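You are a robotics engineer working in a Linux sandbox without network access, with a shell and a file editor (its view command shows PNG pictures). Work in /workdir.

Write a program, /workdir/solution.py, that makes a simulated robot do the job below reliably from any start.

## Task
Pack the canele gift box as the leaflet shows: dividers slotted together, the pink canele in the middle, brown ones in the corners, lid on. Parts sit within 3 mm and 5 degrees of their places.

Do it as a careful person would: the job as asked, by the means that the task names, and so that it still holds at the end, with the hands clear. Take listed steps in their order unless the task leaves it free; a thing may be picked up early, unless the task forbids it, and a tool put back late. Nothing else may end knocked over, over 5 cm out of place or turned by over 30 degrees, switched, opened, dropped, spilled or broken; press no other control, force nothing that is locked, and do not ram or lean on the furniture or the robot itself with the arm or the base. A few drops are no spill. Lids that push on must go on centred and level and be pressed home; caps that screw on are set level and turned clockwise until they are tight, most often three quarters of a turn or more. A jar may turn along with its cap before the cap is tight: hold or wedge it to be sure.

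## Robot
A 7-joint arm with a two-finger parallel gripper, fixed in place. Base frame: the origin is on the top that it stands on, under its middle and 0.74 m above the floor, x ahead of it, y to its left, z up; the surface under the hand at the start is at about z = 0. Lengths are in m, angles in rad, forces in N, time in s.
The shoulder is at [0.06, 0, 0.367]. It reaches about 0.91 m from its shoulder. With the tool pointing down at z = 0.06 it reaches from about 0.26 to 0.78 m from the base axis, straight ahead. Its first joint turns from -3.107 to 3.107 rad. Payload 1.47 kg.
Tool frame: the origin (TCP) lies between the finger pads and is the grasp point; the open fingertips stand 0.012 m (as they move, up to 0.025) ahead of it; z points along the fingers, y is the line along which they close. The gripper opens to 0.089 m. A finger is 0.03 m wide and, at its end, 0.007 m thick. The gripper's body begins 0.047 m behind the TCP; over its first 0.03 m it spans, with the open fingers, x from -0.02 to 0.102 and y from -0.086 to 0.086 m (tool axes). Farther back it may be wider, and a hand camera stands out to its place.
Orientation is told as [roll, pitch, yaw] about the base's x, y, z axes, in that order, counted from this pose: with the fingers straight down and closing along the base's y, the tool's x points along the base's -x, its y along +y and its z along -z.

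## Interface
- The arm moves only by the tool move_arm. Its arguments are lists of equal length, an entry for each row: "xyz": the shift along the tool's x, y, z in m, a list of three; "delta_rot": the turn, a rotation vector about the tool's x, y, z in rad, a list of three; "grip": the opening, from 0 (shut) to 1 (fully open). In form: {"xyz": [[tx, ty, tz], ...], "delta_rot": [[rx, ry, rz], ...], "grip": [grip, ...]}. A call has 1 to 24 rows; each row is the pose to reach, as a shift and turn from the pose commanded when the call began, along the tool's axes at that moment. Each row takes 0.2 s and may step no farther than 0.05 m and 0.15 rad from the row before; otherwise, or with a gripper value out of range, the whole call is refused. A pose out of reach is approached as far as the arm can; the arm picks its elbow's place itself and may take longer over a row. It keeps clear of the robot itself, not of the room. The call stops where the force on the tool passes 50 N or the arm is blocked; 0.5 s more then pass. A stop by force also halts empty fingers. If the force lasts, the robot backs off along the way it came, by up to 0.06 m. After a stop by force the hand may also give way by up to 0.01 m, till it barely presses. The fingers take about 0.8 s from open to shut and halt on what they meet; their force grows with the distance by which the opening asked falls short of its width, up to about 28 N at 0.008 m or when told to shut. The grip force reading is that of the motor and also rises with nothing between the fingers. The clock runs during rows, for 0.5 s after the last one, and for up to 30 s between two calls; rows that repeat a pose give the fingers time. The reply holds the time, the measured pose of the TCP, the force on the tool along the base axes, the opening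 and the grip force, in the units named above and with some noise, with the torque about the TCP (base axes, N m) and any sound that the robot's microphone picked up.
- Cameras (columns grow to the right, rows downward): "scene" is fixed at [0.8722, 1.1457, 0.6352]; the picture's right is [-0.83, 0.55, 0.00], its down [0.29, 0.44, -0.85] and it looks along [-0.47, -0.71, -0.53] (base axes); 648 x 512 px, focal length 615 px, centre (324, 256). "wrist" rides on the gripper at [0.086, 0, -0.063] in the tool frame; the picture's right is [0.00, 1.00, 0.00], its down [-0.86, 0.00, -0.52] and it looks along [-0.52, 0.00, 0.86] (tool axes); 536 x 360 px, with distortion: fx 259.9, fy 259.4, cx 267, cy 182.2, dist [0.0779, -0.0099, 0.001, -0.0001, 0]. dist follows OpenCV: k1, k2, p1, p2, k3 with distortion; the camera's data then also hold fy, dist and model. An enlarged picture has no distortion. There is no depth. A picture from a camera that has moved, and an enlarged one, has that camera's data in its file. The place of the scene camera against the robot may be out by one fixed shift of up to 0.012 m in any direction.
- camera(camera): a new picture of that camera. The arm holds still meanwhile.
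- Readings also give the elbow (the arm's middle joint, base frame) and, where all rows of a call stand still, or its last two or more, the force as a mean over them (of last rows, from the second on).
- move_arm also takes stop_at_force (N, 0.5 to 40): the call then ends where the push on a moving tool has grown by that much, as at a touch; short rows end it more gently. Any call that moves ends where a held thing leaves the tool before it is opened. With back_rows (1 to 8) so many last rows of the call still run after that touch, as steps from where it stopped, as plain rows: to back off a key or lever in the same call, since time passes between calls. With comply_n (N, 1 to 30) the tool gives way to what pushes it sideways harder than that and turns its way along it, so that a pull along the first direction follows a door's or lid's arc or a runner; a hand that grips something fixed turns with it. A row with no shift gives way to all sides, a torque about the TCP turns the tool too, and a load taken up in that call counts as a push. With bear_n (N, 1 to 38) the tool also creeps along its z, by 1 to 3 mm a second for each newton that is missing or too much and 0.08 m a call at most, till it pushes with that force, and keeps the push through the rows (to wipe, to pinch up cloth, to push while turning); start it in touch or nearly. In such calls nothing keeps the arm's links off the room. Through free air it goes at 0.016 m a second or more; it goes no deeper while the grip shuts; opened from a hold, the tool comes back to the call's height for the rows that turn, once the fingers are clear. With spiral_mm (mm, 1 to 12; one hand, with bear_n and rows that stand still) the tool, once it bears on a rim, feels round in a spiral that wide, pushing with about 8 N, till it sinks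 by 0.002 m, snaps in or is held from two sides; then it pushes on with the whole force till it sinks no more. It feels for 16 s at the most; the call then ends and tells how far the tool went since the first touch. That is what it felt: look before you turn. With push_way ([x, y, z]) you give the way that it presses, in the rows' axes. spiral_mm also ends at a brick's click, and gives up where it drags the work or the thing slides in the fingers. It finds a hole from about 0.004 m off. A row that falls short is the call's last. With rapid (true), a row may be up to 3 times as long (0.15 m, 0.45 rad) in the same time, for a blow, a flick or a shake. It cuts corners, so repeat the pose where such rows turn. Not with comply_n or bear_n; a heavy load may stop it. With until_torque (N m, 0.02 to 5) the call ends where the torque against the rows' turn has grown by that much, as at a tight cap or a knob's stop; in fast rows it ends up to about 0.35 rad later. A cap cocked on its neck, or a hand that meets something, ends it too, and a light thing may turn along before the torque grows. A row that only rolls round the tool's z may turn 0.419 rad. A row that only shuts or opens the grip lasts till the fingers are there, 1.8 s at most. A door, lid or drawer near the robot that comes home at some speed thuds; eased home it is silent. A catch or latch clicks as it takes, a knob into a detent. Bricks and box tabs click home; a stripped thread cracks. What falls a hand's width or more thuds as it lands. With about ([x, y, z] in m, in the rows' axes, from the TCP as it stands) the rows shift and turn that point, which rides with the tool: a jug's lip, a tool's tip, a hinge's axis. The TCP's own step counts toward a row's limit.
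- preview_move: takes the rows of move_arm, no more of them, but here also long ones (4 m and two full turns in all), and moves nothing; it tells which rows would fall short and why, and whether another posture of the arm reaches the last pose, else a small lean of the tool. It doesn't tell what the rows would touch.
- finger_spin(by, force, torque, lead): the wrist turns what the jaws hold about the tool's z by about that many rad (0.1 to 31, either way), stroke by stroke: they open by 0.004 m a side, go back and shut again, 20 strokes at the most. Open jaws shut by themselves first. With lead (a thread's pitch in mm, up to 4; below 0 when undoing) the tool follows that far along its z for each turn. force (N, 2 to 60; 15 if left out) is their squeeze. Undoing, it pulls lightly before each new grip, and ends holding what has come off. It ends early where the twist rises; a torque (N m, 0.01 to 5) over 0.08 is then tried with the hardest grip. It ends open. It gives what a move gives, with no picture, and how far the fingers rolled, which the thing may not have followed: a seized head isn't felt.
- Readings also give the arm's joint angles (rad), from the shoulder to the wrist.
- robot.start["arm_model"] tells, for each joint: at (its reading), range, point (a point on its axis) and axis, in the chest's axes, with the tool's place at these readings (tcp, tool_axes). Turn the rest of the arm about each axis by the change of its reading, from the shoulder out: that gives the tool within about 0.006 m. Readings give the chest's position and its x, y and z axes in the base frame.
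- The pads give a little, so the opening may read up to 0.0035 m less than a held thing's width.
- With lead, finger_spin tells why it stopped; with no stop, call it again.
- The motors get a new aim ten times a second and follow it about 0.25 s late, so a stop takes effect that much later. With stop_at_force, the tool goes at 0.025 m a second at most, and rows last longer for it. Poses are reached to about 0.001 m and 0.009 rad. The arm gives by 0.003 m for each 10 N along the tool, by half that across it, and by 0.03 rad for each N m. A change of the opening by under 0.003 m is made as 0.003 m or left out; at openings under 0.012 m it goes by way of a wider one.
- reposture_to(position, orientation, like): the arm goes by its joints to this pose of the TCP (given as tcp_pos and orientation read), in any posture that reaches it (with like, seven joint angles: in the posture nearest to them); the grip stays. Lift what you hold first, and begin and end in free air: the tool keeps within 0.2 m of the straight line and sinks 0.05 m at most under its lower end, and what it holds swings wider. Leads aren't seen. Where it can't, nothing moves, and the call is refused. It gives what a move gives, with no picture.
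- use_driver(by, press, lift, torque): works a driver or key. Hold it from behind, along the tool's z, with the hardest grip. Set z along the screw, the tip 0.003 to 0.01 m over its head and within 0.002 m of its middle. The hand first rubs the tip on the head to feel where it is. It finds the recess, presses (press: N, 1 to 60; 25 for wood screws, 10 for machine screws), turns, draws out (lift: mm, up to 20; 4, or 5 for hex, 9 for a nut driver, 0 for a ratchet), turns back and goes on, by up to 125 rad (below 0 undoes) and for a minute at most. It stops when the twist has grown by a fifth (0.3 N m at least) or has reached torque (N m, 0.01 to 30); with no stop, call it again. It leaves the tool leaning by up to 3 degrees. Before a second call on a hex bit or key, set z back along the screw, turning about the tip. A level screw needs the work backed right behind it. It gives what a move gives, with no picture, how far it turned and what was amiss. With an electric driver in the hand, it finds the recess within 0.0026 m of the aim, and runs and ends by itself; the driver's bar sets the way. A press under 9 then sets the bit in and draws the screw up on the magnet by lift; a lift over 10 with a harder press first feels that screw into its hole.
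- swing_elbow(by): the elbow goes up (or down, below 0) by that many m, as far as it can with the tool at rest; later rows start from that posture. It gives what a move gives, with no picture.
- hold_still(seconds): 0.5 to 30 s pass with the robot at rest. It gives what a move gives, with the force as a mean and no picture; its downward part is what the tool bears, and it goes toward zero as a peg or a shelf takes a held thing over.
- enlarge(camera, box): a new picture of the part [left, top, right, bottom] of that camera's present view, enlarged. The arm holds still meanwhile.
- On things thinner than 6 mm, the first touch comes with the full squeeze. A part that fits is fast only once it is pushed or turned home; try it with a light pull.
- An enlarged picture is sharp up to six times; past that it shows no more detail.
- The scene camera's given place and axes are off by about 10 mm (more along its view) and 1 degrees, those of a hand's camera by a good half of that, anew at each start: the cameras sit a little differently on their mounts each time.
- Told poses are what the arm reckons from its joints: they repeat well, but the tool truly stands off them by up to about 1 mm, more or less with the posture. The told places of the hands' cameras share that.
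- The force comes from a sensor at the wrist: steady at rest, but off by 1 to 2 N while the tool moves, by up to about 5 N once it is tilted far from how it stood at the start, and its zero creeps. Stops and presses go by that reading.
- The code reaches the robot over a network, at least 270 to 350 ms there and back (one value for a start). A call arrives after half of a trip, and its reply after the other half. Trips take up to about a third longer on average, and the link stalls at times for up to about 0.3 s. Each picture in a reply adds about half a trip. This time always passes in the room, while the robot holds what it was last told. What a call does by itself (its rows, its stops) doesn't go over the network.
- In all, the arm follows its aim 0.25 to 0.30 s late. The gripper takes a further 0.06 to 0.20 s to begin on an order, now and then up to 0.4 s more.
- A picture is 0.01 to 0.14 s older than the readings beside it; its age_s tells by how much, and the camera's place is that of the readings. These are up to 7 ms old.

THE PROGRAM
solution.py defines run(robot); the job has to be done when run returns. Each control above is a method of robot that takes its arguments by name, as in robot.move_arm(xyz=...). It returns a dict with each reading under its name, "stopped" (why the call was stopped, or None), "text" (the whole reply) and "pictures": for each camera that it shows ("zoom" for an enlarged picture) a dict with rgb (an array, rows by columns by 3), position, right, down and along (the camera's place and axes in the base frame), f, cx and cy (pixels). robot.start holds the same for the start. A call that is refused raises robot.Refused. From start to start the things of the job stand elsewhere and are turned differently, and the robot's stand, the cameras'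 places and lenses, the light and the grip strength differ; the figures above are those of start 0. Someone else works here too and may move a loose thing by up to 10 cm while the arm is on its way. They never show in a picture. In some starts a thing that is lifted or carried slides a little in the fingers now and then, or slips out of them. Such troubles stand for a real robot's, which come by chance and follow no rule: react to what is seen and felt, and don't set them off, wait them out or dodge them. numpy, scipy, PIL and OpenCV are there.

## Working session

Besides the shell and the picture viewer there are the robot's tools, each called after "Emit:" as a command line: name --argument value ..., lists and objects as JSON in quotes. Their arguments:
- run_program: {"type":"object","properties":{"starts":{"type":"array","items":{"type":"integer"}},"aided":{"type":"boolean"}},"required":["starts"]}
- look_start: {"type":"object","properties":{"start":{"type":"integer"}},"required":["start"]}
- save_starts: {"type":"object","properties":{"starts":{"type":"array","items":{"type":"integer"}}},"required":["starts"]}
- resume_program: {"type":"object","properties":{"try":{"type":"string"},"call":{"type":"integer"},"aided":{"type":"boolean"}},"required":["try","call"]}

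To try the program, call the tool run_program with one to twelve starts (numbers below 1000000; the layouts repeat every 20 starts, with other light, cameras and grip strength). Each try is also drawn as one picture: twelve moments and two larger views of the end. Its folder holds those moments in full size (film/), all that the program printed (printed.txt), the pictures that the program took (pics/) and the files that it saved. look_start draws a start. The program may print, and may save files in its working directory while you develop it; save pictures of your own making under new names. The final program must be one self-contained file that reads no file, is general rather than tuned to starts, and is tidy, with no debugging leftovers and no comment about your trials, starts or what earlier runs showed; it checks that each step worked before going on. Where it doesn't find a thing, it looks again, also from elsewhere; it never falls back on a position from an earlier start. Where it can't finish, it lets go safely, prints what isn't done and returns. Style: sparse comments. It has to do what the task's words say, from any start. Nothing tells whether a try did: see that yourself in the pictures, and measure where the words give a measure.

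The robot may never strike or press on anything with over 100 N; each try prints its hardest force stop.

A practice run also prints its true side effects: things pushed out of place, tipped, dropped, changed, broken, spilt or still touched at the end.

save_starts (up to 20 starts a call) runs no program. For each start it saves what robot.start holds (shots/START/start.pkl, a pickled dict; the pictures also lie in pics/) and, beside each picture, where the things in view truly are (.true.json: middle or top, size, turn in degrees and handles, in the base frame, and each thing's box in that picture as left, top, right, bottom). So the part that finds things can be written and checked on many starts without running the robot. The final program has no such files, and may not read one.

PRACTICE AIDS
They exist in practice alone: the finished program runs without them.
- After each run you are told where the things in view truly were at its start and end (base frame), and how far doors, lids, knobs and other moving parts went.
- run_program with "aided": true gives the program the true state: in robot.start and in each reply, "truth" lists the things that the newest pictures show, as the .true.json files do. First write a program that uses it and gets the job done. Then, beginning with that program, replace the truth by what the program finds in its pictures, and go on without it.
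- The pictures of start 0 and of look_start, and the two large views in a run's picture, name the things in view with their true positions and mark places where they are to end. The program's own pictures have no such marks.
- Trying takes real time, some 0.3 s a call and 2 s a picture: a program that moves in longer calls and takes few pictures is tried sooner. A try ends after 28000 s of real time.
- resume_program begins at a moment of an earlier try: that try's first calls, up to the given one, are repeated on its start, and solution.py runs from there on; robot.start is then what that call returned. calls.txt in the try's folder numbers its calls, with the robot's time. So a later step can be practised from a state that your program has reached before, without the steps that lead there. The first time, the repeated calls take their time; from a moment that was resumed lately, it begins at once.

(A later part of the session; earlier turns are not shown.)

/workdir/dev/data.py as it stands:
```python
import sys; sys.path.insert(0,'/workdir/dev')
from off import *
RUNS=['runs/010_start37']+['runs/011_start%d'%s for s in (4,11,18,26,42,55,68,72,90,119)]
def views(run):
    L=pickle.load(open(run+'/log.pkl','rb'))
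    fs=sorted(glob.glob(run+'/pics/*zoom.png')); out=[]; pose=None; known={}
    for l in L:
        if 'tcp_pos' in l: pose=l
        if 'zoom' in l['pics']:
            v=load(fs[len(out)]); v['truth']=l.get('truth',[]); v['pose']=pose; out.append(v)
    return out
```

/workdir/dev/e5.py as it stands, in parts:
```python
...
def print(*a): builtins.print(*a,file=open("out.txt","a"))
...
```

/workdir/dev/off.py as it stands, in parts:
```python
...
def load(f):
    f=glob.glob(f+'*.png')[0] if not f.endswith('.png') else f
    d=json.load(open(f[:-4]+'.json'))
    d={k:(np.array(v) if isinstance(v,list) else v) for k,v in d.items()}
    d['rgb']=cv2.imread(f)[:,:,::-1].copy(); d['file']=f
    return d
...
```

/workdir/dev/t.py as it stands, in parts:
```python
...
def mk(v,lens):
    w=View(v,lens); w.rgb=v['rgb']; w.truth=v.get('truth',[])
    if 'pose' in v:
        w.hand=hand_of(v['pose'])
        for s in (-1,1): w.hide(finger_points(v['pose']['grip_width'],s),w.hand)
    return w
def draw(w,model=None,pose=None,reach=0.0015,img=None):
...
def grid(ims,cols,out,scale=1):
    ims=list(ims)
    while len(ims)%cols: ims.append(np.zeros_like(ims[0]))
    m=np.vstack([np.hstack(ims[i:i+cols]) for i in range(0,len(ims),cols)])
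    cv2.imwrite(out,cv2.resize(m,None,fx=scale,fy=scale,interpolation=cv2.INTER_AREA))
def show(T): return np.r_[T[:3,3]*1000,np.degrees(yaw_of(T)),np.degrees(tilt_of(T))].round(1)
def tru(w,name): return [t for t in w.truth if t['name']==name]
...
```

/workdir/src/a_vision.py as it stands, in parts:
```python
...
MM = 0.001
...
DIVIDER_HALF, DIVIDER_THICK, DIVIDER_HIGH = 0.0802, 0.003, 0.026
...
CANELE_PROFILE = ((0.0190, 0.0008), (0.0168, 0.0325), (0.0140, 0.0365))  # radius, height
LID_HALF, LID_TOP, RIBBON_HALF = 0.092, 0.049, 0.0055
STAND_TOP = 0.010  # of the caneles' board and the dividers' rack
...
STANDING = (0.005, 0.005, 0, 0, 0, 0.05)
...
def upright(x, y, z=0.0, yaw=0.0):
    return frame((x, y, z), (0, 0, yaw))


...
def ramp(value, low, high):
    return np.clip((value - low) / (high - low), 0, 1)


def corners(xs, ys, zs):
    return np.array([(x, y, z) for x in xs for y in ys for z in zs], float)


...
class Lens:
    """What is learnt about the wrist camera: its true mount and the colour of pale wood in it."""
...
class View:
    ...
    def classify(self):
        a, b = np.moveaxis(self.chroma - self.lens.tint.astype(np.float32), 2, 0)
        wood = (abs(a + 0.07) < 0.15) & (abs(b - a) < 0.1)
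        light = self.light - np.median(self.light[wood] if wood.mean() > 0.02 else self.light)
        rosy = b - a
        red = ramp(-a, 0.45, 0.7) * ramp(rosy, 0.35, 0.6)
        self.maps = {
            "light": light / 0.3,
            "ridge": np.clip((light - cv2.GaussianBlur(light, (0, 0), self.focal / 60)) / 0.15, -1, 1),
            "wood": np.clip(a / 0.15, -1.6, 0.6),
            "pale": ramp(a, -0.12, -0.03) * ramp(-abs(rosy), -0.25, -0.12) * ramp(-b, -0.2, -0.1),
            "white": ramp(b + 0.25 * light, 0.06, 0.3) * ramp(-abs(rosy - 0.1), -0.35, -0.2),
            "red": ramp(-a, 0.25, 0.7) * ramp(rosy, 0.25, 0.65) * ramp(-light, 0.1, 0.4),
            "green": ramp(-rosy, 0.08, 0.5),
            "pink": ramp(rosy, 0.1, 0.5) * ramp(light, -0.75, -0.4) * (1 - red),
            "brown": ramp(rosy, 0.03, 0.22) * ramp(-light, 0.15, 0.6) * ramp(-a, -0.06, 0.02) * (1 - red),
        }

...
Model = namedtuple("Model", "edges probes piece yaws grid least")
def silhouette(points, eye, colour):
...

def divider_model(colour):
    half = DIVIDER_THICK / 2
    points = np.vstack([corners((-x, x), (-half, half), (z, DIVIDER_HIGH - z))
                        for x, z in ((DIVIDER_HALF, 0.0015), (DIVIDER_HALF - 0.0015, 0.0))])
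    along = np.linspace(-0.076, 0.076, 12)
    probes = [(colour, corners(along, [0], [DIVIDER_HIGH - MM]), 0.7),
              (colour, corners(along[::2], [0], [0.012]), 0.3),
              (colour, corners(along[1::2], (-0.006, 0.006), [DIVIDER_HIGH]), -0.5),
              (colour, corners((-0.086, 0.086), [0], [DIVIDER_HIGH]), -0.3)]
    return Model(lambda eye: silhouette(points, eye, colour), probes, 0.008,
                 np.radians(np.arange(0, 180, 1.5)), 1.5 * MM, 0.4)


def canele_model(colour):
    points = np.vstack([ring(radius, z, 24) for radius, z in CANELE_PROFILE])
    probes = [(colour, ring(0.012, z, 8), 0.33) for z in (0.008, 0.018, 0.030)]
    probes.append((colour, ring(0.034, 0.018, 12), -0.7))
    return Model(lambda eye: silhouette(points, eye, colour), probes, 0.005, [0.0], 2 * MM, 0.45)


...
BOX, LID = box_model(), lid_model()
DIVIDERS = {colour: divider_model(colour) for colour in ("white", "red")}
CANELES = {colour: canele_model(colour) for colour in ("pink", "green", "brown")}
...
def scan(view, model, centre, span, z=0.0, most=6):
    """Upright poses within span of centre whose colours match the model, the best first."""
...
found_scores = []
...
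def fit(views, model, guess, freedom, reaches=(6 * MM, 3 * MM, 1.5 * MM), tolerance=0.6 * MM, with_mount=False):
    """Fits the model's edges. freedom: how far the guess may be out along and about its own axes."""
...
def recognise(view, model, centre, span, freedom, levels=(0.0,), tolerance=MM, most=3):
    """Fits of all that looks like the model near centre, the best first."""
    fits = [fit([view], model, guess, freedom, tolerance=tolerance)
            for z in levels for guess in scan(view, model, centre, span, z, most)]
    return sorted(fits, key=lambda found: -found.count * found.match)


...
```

```bash
cd /workdir && cat > dev/t2.py <<'E'
from t import *
ims=[]
np.set_printoptions(precision=2)
for run in RUNS:
    if run.endswith('t90'): continue
    lens=Lens(); lens.mount,lens.tint,box=pickle.load(open(run+'/mount.pkl','rb')); V=[mk(v,lens) for v in views(run)]
    print(run[9:],[(t['centre'][:2],t['yaw']) for t in tru(V[5],'box divider')])
    for i in (0,5):
      for col in ('white','red'):
        a_vision.found_scores.clear(); t0=time.time()
        c=scan(V[i],DIVIDERS[col],V[i].hand[:2,3],0.3 if i==0 else 0.13,0.01,4); 
        fs=[fit([V[i]],DIVIDERS[col],p,STANDING,reaches=(.004,.002,.0015),tolerance=.001) for p in c]
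        print('  ',i,col,' '.join('%s %.2f %.2f|'%(show(p)[[0,1,3]],s,f.match) for p,s,f in zip(c,a_vision.found_scores,fs)))
    for i,col in ((6,'white'),(7,'red')):
        c=scan(V[i],DIVIDERS[col],V[i].hand[:2,3],0.015,0.01,1)
        f=fit([V[i]],DIVIDERS[col],c[0],(.005,.005,.003,0,0,.05),reaches=(.004,.002,.0015))
        print('  ',i,col,show(f.pose),round(f.match,2),f.doubt*1000)
        if run[-2:] in ('t4','68','55'): ims.append(draw(V[i],DIVIDERS[col],f.pose))
grid(ims,3,'m1.png',1)
E
python dev/t2.py
```

```text
start37 [([0.4, 0.474], -180.0), ([0.4, 0.508], -180.0), ([0.4, 0.542], -180.0), ([0.4, 0.576], -180.0)]
   0 white [400.8 474.4   0. ] 0.68 0.48| [160.8 160.9 178.5] 0.66 0.07| [189.3 160.9   1.5] 0.66 0.07| [234.3 537.4 121.5] 0.65 0.10|
   0 red [400.8 538.9 178.5] 0.80 0.48| [400.8 573.4 178.5] 0.77 0.48| [429.3 573.4 178.5] 0.61 0.37| [429.3 540.4 178.5] 0.57 0.37|
   5 white [400.9 507.5   0. ] 0.99 0.82| [399.4 474.5   0. ] 0.78 0.78| [429.4 507.5   0. ] 0.70 0.68| [372.4 507.5   0. ] 0.67 0.61|
   5 red [400.9 542.    0. ] 0.99 0.80| [400.9 575.  178.5] 0.96 0.57| [429.4 575.  178.5] 0.75 0.47| [430.9 542.  178.5] 0.74 0.88|
   6 white [399.8 508.5  10.7  -0.1   0. ] 1.0 [0.27 0.06 2.32 0.   0.   1.18]
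   7 red [403.8 542.4   8.2  -0.1   0. ] 0.79 [5.   0.07 2.52 0.   0.   1.59]
start4 [([0.45, 0.474], -180.0), ([0.45, 0.508], -180.0), ([0.45, 0.542], -180.0), ([0.45, 0.576], -180.0)]
   0 white [257.  190.6   0. ] 0.67 0.10| [219.5 192.1 178.5] 0.63 0.04| [455.  507.1 178.5] 0.63 0.52| [455.  472.6 178.5] 0.63 0.63|
   0 red [453.5 538.6 178.5] 0.79 0.46| [455.  573.1 178.5] 0.77 0.46| [483.5 573.1 178.5] 0.57 0.37| [482.  540.1 178.5] 0.56 0.37|
   5 white [452.9 506.3   0. ] 0.90 1.00| [452.9 473.3 178.5] 0.80 0.53| [481.4 506.3   0. ] 0.71 0.88| [406.4 507.8 178.5] 0.70 0.67|
   5 red [451.4 573.8 178.5] 0.97 0.47| [451.4 540.8 178.5] 0.95 0.71| [479.9 540.8 178.5] 0.76 0.86| [479.9 573.8 178.5] 0.74 0.43|
   6 white [455.3 506.6  11.9 179.2   0. ] 0.96 [0.27 0.05 0.41 0.   0.   1.03]
   7 red [449.9 540.5   6.9 179.1   0. ] 0.82 [0.27 0.06 0.41 0.   0.   1.26]
start11 [([0.386, 0.531], 173.0), ([0.389, 0.564], 173.0), ([0.393, 0.598], 173.0), ([0.397, 0.632], 173.0)]
   0 white [390.  530.2 172.5] 0.73 0.46| [393.  564.7 174. ] 0.71 0.48| [175.5 206.2   0. ] 0.70 0.12| [487.5 392.2  94.5] 0.69 0.56|
   0 red [391.5 596.2 172.5] 0.82 0.46| [396.  629.2 172.5] 0.81 0.50| [367.5 633.7 175.5] 0.60 0.37| [420.  593.2 171. ] 0.58 0.37|
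   5 white [390.  565.5 174. ] 0.94 1.00| [390. 531. 174.] 0.85 0.78| [360.  568.5 175.5] 0.74 0.76| [421.5 562.5 175.5] 0.74 0.85|
   5 red [396.  631.5 172.5] 0.96 0.59| [394.5 598.5 174. ] 0.89 0.76| [367.5 634.5 175.5] 0.73 0.46| [427.5 627.  171. ] 0.67 0.42|
   6 white [390.3 564.9  13.3 173.5   0. ] 1.0 [0.28 0.05 2.3  0.   0.   1.12]
   7 red [393.4 598.7   9.2 173.5   0. ] 0.83 [0.31 0.07 2.48 0.   0.   1.36]
start18 [([0.294, 0.539], -174.0), ([0.29, 0.573], -174.0), ([0.287, 0.607], -174.0), ([0.283, 0.641], -174.0)]
   0 white [ 51.9 654.  123. ] 0.79 0.09| [ 33.9 678.  123. ] 0.71 0.07| [ 77.4 676.5 150. ] 0.69 0.41| [296.4 540.    6. ] 0.63 0.48|
   0 red [285.9 639.    6. ] 0.79 0.49| [288.9 606.    6. ] 0.77 0.46| [321.9 607.5   3. ] 0.58 0.40| [314.4 642.    4.5] 0.57 0.39|
   5 white [294.6 572.7   6. ] 0.97 0.73| [291.6 538.2   6. ] 0.72 0.53| [263.1 569.7   4.5] 0.70 0.48| [323.1 575.7   7.5] 0.63 0.58|
   5 red [287.1 638.7   6. ] 0.97 0.51| [285.6 605.7   6. ] 0.95 0.73| [315.6 608.7   4.5] 0.73 0.86| [324.6 643.2   4.5] 0.73 0.42|
   6 white [295.3 573.4  10.7   6.    0. ] 0.95 [0.28 0.06 2.36 0.   0.   1.28]
   7 red [291.8 607.2   7.7   6.    0. ] 0.86 [5.   0.07 2.53 0.   0.   1.62]
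start26 [([0.524, -0.4], 90.0), ([0.558, -0.4], 90.0), ([0.592, -0.4], 90.0), ([0.626, -0.4], 90.0)]
   0 white [ 533.2 -185.6   82.5] 0.66 0.09| [ 522.7 -404.6   90. ] 0.66 0.48| [ 557.2 -404.6   90. ] 0.65 0.50| [ 365.2 -178.1  105. ] 0.62 0.16|
   0 red [ 588.7 -403.1   90. ] 0.79 0.48| [ 623.2 -401.6   90. ] 0.79 0.54| [ 590.2 -374.6   91.5] 0.64 0.38| [ 623.2 -373.1   91.5] 0.62 0.35|
   5 white [ 557.  -398.3   90. ] 0.97 1.00| [ 524.  -404.3   90. ] 0.83 0.53| [ 557.  -426.8   88.5] 0.67 0.93| [ 558.5 -369.8   88.5] 0.66 0.83|
   5 red [ 591.5 -399.8   90. ] 0.99 0.96| [ 623.  -404.3   90. ] 0.96 0.86| [ 591.5 -429.8   88.5] 0.81 0.90| [ 591.5 -371.3   91.5] 0.69 0.75|
   6 white [ 558.1 -401.     9.1   90.     0. ] 1.0 [0.27 0.06 2.27 0.   0.   1.11]Traceback (most recent call last):
  File "/workdir/dev/t2.py", line 16, in <module>
    f=fit([V[i]],DIVIDERS[col],c[0],(.005,.005,.003,0,0,.05),reaches=(.004,.002,.0015))
                               ~^^^
IndexError: list index out of range
```

View /workdir/m1.png

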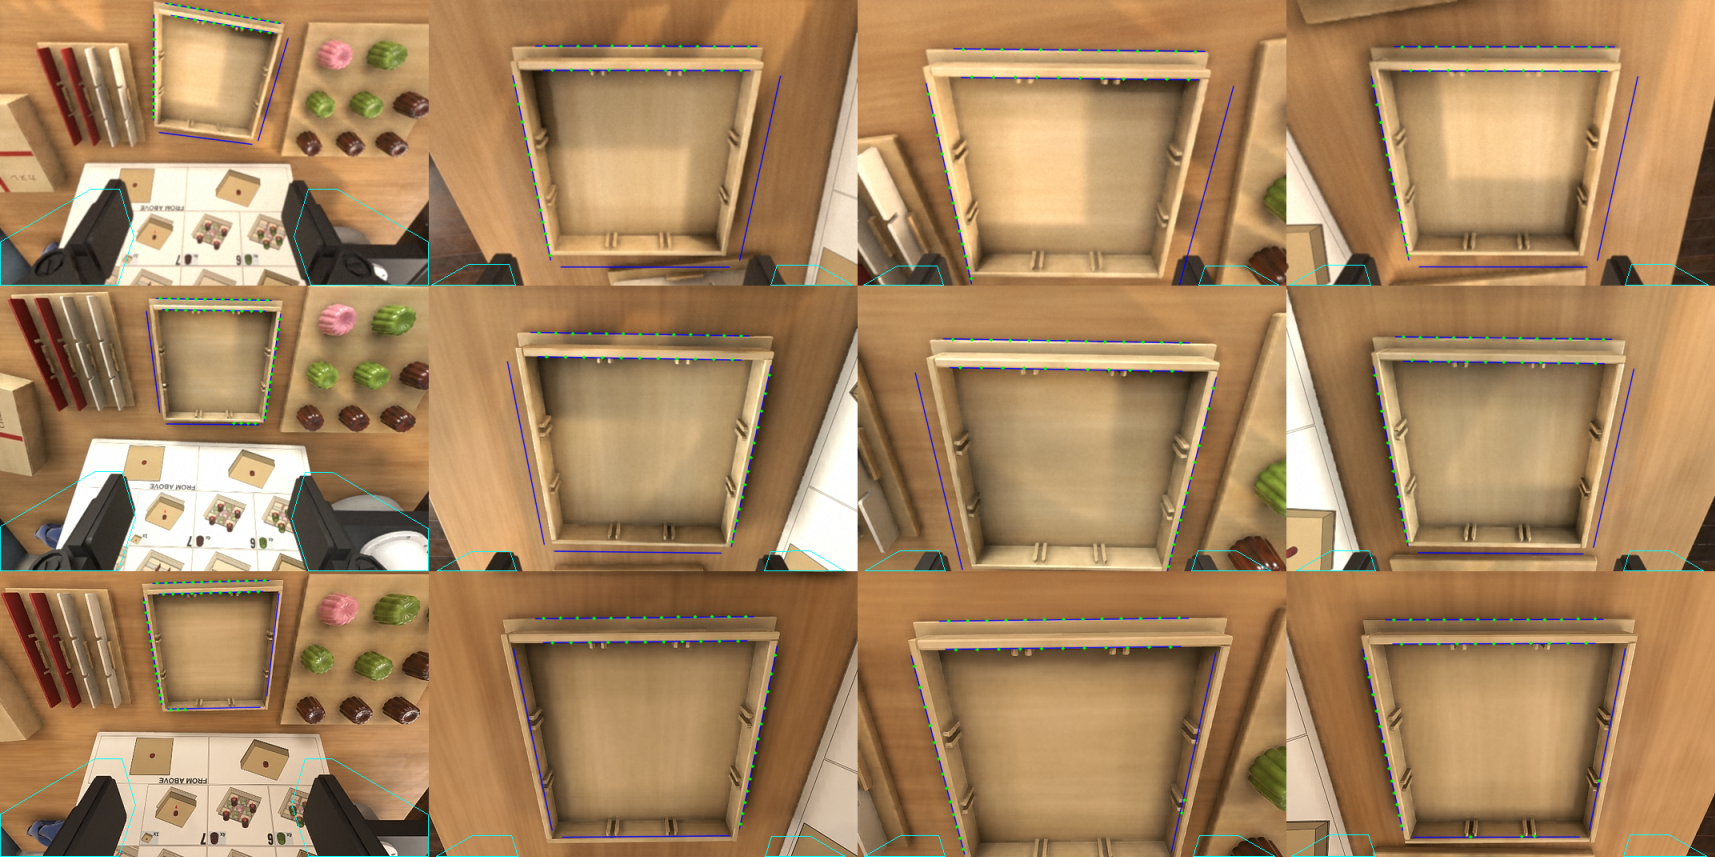

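```bash
cd /workdir && python - <<'E'
s=open('src/a_vision.py').read()
old=s[s.index("def divider_model"):s.index("def canele_model")]
new='''def divider_model(colour):
    points = np.vstack([corners((-x, x), (-y, y), (z, DIVIDER_HIGH - z)) for x, y, z in (
        (DIVIDER_HALF, 0.001, 0.0015), (DIVIDER_HALF - 0.0015, 0.001, 0), (DIVIDER_HALF - 0.001, 0.0015, 0.001))])
    along = np.linspace(-0.07, 0.07, 12)
    top = [DIVIDER_HIGH - MM]
    probes = [(colour, corners(along, [0], top), 0.5),
              (colour, corners(along[::2], [0], [0.012]), 0.2),
              (colour, corners((-0.078, -0.075, 0.075, 0.078), [0], top), 0.3),
              (colour, corners(along[1::2], (-0.006, 0.006), top), -0.6),
              (colour, corners((-0.088, -0.084, 0.084, 0.088), [0], top), -0.4)]
    return Model(lambda eye: silhouette(points, eye, colour), probes, 0.008,
                 np.radians(np.arange(0, 180, 1.5)), 1.5 * MM, 0.45)


'''
s=s.replace(old,new)
open('src/a_vision.py','w').write(s)
E
cat > dev/t3.py <<'E'
from t import *
ims=[]
np.set_printoptions(precision=2)
COL=dict(plain='brown',matcha='green',berry='pink')
for run in RUNS:
    if run.endswith('t90'): continue
    lens=Lens(); lens.mount,lens.tint,box=pickle.load(open(run+'/mount.pkl','rb')); V=[mk(v,lens) for v in views(run)]
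    w=V[10]; line=run[9:]
    for n,col in COL.items():
        a_vision.found_scores.clear(); c=scan(w,CANELES[col],w.hand[:2,3],0.25,0.01,6); T=np.array([t['centre'][:2] for t in tru(w,n+' canele')])
        line+=' '+col+' '+' '.join('%.2f(%d)'%(s,np.linalg.norm(T-p[:2,3],axis=1).min()*1000) for p,s in zip(c,a_vision.found_scores))
    print(line)
    line='    '
    for i,n in ((11,'berry'),(13,'matcha'),(14,'plain'),(15,'plain')):
        w=V[i]; col=COL[n]; t=min(tru(w,n+' canele'),key=lambda t:np.linalg.norm(t['centre'][:2]-w.hand[:2,3]))
        f=fit([w],CANELES[col],upright(*t['centre'][:2],t['foot_top_z'][0]),(.005,.005,.005,0,0,0),tolerance=.0008)
        g=fit([w],CANELES[col],upright(*t['centre'][:2],t['foot_top_z'][0]),(.005,.005,0,0,0,0),tolerance=.0008)
        d=(f.pose[:3,3]-np.r_[t['centre'][:2],t['foot_top_z'][0]])*1000; e=(g.pose[:2,3]-t['centre'][:2])*1000
        line+=' %s %s %.2f %s %.2f|'%(col[0],d.round(1),f.match,e.round(1),g.match)
        if run[-2:] in ('t4','68'): ims.append(draw(w,CANELES[col],g.pose)[:,100:440])
    print(line)
    line='    lid'
    for i in (8,9):
        w=V[i]; t=tru(w,'wooden box lid')[0]; a_vision.found_scores.clear()
        fs=recognise(w,LID,t['centre'][:2],0.13,(.005,.005,.005,.02,.02,.05),tolerance=.0008)
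        line+=' %s %s %s %s %.2f|'%(t['centre'][:2],t['yaw']%90,np.round(a_vision.found_scores,2),show(fs[0].pose),fs[0].match)
        if run[-2:] in ('t4','68'): ims.append(draw(w,LID,fs[0].pose)[:,100:440])
    print(line)
grid(ims,6,'m1.png',0.9)
E
python dev/t3.py
```

```text
start37 brown 0.93(4) 0.93(5) 0.89(5) 0.89(4) 0.52(182) 0.46(171) green 0.99(3) 0.99(3) 0.98(2) 0.97(0) pink 0.99(2)
     p [-1.3  0.6 -1.6] 0.95 [-0.3  0.5] 0.89| g [-1.3  0.6 -1.8] 0.95 [-0.1  0.6] 0.76| b [-5.5  0.5 -5.7] 0.58 [0.4 0.4] 0.42| b [-7.   0.2 -7.6] 0.58 [ 0.8 -0.2] 0.45|
    lid [0.469, 0.736] 55.0 [1.   0.53 0.51] [468.3 736.7  -2.9  55.2   0.1] 0.76| [0.469, 0.736] 55.0 [0.91 0.53 0.51] [468.4 736.9  -3.4  55.1   0.3] 0.90|
start4 brown 0.94(3) 0.92(3) 0.89(4) 0.88(3) green 0.99(2) 0.99(2) 0.99(2) 0.98(3) pink 0.99(2)
     p [-1.3 -1.2 -2.1] 0.95 [ 0.  -1.3] 0.87| g [-1.7 -0.9 -2.9] 0.97 [ 0.2 -0.9] 0.76| b [-4.6 -1.  -6.2] 0.66 [ 1.  -1.6] 0.42| b [-4.7 -0.8 -6.6] 0.71 [ 1.4 -1.7] 0.42|
    lid [0.359, 0.737] 1.0 [1.   0.51 0.5 ] [360.1 736.6  -3.2   0.7   0.3] 0.65| [0.359, 0.737] 1.0 [0.93 0.49 0.48] [360.1 736.9  -3.7   0.7   0.5] 0.83|
start11 brown 0.98(3) 0.95(4) 0.94(3) 0.88(2) 0.49(181) green 0.99(3) 0.99(3) 0.99(14) 0.99(5) pink 0.99(4)
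     p [-1.1  0.6 -1.6] 1.00 [-0.1  0.6] 0.92| g [2.2 1.5 4.7] 0.32 [-1.3  2.1] 0.29| b [-3.1  0.5 -4.3] 0.68 [1.6 0.1] 0.47| b [-3.   0.5 -4.6] 0.68 [1.9 0.1] 0.45|
    lid [0.407, 0.77] 2.0 [0.99 0.56 0.51] [407.3 770.8  -2.6   2.    0.3] 0.83| [0.407, 0.77] 2.0 [0.91 0.52 0.48] [407.3 770.7  -2.5   1.9   0.3] 0.93|
start18 brown 0.95(4) 0.93(4) 0.91(4) 0.89(3) green 0.99(3) 0.99(3) 0.99(6) 0.99(4) pink 0.99(2)
     p [-1.6  0.  -1.6] 0.95 [-0.6  0. ] 0.87| g [-3.4  0.4  5.3] 0.16 [-6.2  2.5] 0.18| b [-6.   0.3 -5.3] 0.74 [ 0.2 -0. ] 0.50| b [-5.2  0.  -5.1] 0.71 [ 0.4 -0.6] 0.47|
    lid [0.298, 0.784] 0.0 [1.   0.54 0.5 ] [298.7 784.1  -2.9  -0.2   0.2] 0.72| [0.298, 0.784] 0.0 [0.95 0.49 0.47] [298.8 784.2  -3.1  -0.3   0.1] 0.88|
start26 brown 0.95(3) 0.93(5) 0.87(5) 0.81(3) green 0.99(2) 0.99(6) 0.99(1) 0.97(6) pink 0.99(2)
     p [ 0.6  0.4 -5.7] 0.89 [-0.8 -0.8] 0.72| g [0. 0. 0.] 0.00 [0. 0.] 0.00| b [-0.3  2.3 -3.1] 0.58 [-0.  -0.7] 0.53| b [-0.2  2.5 -4.3] 0.66 [-0.4 -1.7] 0.45|
    lid [0.753, -0.341] 2.0 [1.   0.57 0.52] [ 754.1 -341.9   -2.2    1.8    0.2] 0.93| [0.753, -0.341] 2.0 [1.   0.54 0.52] [ 754.1 -342.    -2.6    1.8    0.2] 0.92|
start42 brown 0.96(3) 0.95(3) 0.93(4) 0.92(4) green 0.99(12) 0.99(4) 0.99(4) 0.98(3) pink 0.98(3)
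     p [-2.2 -0.3 -1.7] 0.97 [-1.2 -0.5] 0.89| g [-1.5  0.2 -0.6] 0.84 [-1.   0.2] 0.79| b [-5.4 -0.4 -4.6] 0.79 [-1.  -0.8] 0.50| b [-6.9 -0.3 -6.3] 0.74 [-0. -1.] 0.50|
    lid [0.312, 0.791] 75.0 [1.   0.53 0.51] [311.4 789.9  -3.7  75.1   0.2] 0.76| [0.312, 0.791] 75.0 [0.96 0.53 0.49] [311.3 790.   -4.1  75.1   0.2] 0.88|
start55 brown 0.98(3) 0.93(5) 0.91(4) 0.90(4) 0.48(175) green 0.99(5) 0.99(4) 0.99(4) 0.99(3) pink 0.97(3)
     p [-1.6  0.7 -2.5] 0.97 [-0.2  0.7] 0.79| g [-1.1  0.8 -1.5] 0.87 [-0.   0.8] 0.74| b [-5.9  0.3 -6.7] 0.71 [ 1.2 -0.1] 0.50| b [-3.7  0.5 -5.5] 0.66 [ 1.6 -0.2] 0.45|
    lid [0.301, 0.786] 37.0 [1.   0.53 0.52] [300.6 786.2  -3.4  36.4   0.4] 0.69| [0.301, 0.786] 37.0 [0.94 0.52 0.5 ] [300.3 786.4  -3.6  36.4   0.3] 0.79|
start68 brown 0.95(5) 0.92(4) 0.85(3) 0.82(3) 0.57(174) 0.50(184) green 0.99(3) 0.99(7) 0.99(6) 0.97(1) 0.45(20) pink 0.99(1)
     p [-0.7 -1.  -1.5] 0.97 [ 0.3 -1. ] 0.89| g [-1.  -0.8 -1.1] 0.97 [-0.2 -0.8] 0.87| b [-2.7 -0.4 -3.8] 0.63 [ 1.3 -0.2] 0.47| b [-1.9 -0.3 -3.1] 0.71 [ 1.5 -0.5] 0.55|
    lid [0.409, 0.735] 6.0 [1.   0.55 0.52] [410.4 735.8  -3.2   6.1   0.1] 0.92| [0.409, 0.735] 6.0 [0.93 0.48 0.47] [410.4 735.4  -3.1   6.1   0.1] 0.94|
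start72 brown 0.92(8) 0.89(4) 0.88(2) 0.86(2) green 0.99(2) 0.99(3) 0.98(5) 0.97(2) pink 0.99(3)
     p [-2.1  1.  -2.4] 0.97 [-0.6  0.9] 0.71| g [-1.9  1.2 -2.5] 0.97 [-0.1  1.1] 0.71| b [-4.8  0.9 -6.9] 0.61 [1.7 1.4] 0.39| b [-5.9  0.9 -7.3] 0.58 [1.3 0.5] 0.32|
    lid [0.433, 0.755] 1.0 [1.   0.51 0.51] [431.3 756.1  -2.7   1.3   0.4] 0.56| [0.433, 0.755] 1.0 [0.94 0.5  0.5 ] [431.7 756.4  -3.    1.4   0.5] 0.74|
start119 brown 0.95(5) 0.95(5) 0.92(4) 0.90(4) 0.54(171) 0.45(171) green 0.99(4) 0.99(6) 0.99(5) 0.99(3) pink 0.99(2)
     p [-1.4 -0.2 -1.4] 0.95 [-0.6 -0.2] 0.92| g [-0.9 -0.2 -0.6] 0.87 [-0.5 -0.2] 0.79| b [-3.9  0.2 -3.3] 0.63 [-0.1  0.1] 0.55| b [-5.1 -0.3 -4.9] 0.63 [ 0.5 -0.7] 0.47|
    lid [0.227, 0.786] 5.0 [1.   0.55 0.5 ] [226.7 785.6  -2.9   5.2   0.2] 0.92| [0.227, 0.786] 5.0 [0.91 0.49 0.48] [226.6 785.6  -3.    5.2   0.2] 0.94|
```

View /workdir/m1.png

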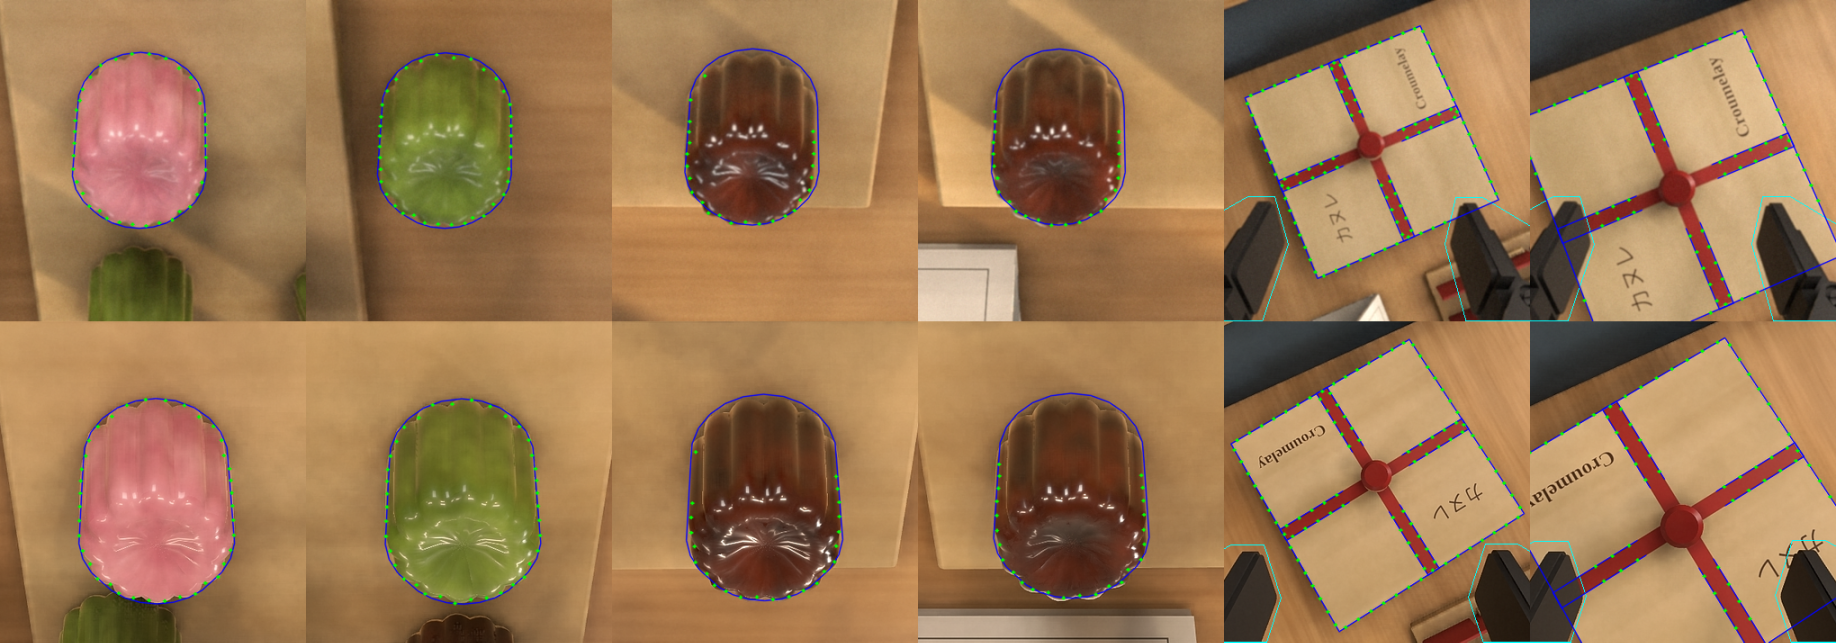

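```bash
cd /workdir && python - <<'E'
s=open('src/a_vision.py').read()
s=s.replace('''            "brown": ramp(rosy''','''            "dark": np.clip(-light, -0.5, 1.1) + np.clip(rosy, -0.2, 0.25) - 2 * red,
            "brown": ramp(rosy''')
s=s.replace('''    return Model(lambda eye: silhouette(points, eye, colour), probes, 0.005, [0.0], 2 * MM, 0.45)''','''    outline = "dark" if colour == "brown" else colour
    return Model(lambda eye: silhouette(points, eye, outline), probes, 0.005, [0.0], 2 * MM, 0.6)''')
s=s.replace("LID_HALF, LID_TOP, RIBBON_HALF = 0.092, 0.049, 0.0055","LID_HALF, LID_TOP, RIBBON_HALF = 0.092, 0.046, 0.0055")
open('src/a_vision.py','w').write(s)
E
cat > dev/t4.py <<'E'
from t import *
np.set_printoptions(precision=2)
COL=dict(plain='brown',matcha='green',berry='pink')
C=[];Ls=[]
for run in RUNS:
    if run[-3:] in ('t90','t26'): continue
    lens=Lens(); lens.mount,lens.tint,box=pickle.load(open(run+'/mount.pkl','rb')); V=views(run)
    off=box[:2,3]-tru(mk(V[2],lens),'paulownia box')[0]['centre'][:2]
    for i,n in ((11,'berry'),(13,'matcha'),(14,'plain'),(15,'plain')):
        w=mk(V[i],lens); t=min(tru(w,n+' canele'),key=lambda t:np.linalg.norm(t['centre'][:2]-w.hand[:2,3]))
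        if t['tilt']<3: C.append((w,COL[n],upright(*(t['centre'][:2]+off),t['foot_top_z'][0])))
    for i in (8,9):
        w=mk(V[i],lens); t=tru(w,'wooden box lid')[0]; Ls.append((w,upright(*t['centre'][:2],0,np.radians(t['yaw']))))
def ev(prof):
    a_vision.CANELE_PROFILE=prof; M={c:canele_model(c) for c in COL.values()}; out=''
    for col in M:
        R=[]
        for w,c,p in C:
            if c!=col: continue
            f=fit([w],M[c],p,(.005,.005,.005,0,0,0),tolerance=.0006); g=fit([w],M[c],p,(.005,.005,0,0,0,0),tolerance=.0006)
            R.append(np.r_[(f.pose[2,3]-p[2,3])*1000,f.match,(g.pose[0,3]-p[0,3])*1000,g.match])
        R=np.array(R); out+=' %s z %.1f+-%.1f m %.2f x %.1f+-%.1f m %.2f|'%(col[0],R[:,0].mean(),R[:,0].std(),R[:,1].mean(),R[:,2].mean(),R[:,2].std(),R[:,3].mean())
    print(np.array(prof).ravel()*1000,out)
for prof in (((0.0190, 0.0008), (0.0168, 0.0325), (0.0140, 0.0365)),((0.0187, 0.0008), (0.0165, 0.0325), (0.0140, 0.0365)),((0.0187, 0.0015), (0.0165, 0.0325), (0.0135, 0.0365)),((0.0188, 0.002), (0.0166, 0.032), (0.014, 0.036)),((0.019, 0.003), (0.0164, 0.032), (0.014, 0.0365))): ev(prof)
for half,top,rib in ((.092,.046,.0055),(.092,.046,.006),(.0915,.046,.006),(.091,.047,.006),(.092,.046,.0065),(.0925,.046,.006)):
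    a_vision.LID_HALF,a_vision.LID_TOP,a_vision.RIBBON_HALF=half,top,rib
    R=np.array([(f.pose[2,3]*1000,f.match) for f in (fit([w],LID,p,(.005,.005,.005,.02,.02,.05),tolerance=.0004) for w,p in Ls)])
    print(half,top,rib,R[::2].mean(0),R[1::2].mean(0))
E
python dev/t4.py
```

```text
[19.   0.8 16.8 32.5 14.  36.5]  b z -2.6+-1.0 m 0.71 x 0.7+-0.6 m 0.60| g z -1.5+-0.8 m 0.81 x -0.1+-0.5 m 0.70| p z -1.9+-0.4 m 0.89 x -0.3+-0.3 m 0.74|
[18.7  0.8 16.5 32.5 14.  36.5]  b z -0.9+-1.1 m 0.70 x 0.8+-0.6 m 0.69| g z -0.3+-0.8 m 0.80 x 0.0+-0.5 m 0.76| p z -1.0+-0.4 m 0.76 x -0.0+-0.2 m 0.82|
[18.7  1.5 16.5 32.5 13.5 36.5]  b z -0.9+-0.9 m 0.72 x 0.2+-0.6 m 0.69| g z 0.5+-0.8 m 0.85 x -0.0+-0.5 m 0.84| p z 0.3+-0.3 m 0.91 x 0.1+-0.2 m 0.88|
[18.8  2.  16.6 32.  14.  36. ]  b z -1.3+-0.8 m 0.74 x 0.1+-0.6 m 0.69| g z 0.5+-0.7 m 0.87 x -0.1+-0.5 m 0.89| p z 0.6+-0.4 m 0.90 x 0.1+-0.3 m 0.88|
[19.   3.  16.4 32.  14.  36.5]  b z -1.9+-0.8 m 0.73 x 0.3+-0.6 m 0.68| g z 0.2+-0.7 m 0.86 x 0.1+-0.5 m 0.84| p z 0.4+-0.4 m 0.83 x 0.5+-0.2 m 0.86|
0.092 0.046 0.0055 [-0.05  0.58] [-0.25  0.66]
0.092 0.046 0.006 [-0.08  0.5 ] [-0.43  0.54]
0.0915 0.046 0.006 [1.09 0.5 ] [0.46 0.53]
0.091 0.047 0.006 [1.26 0.5 ] [0.36 0.53]
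0.092 0.046 0.0065 [-0.02  0.51] [-0.58  0.46]
0.0925 0.046 0.006 [-1.25  0.5 ] [-1.32  0.55]
```

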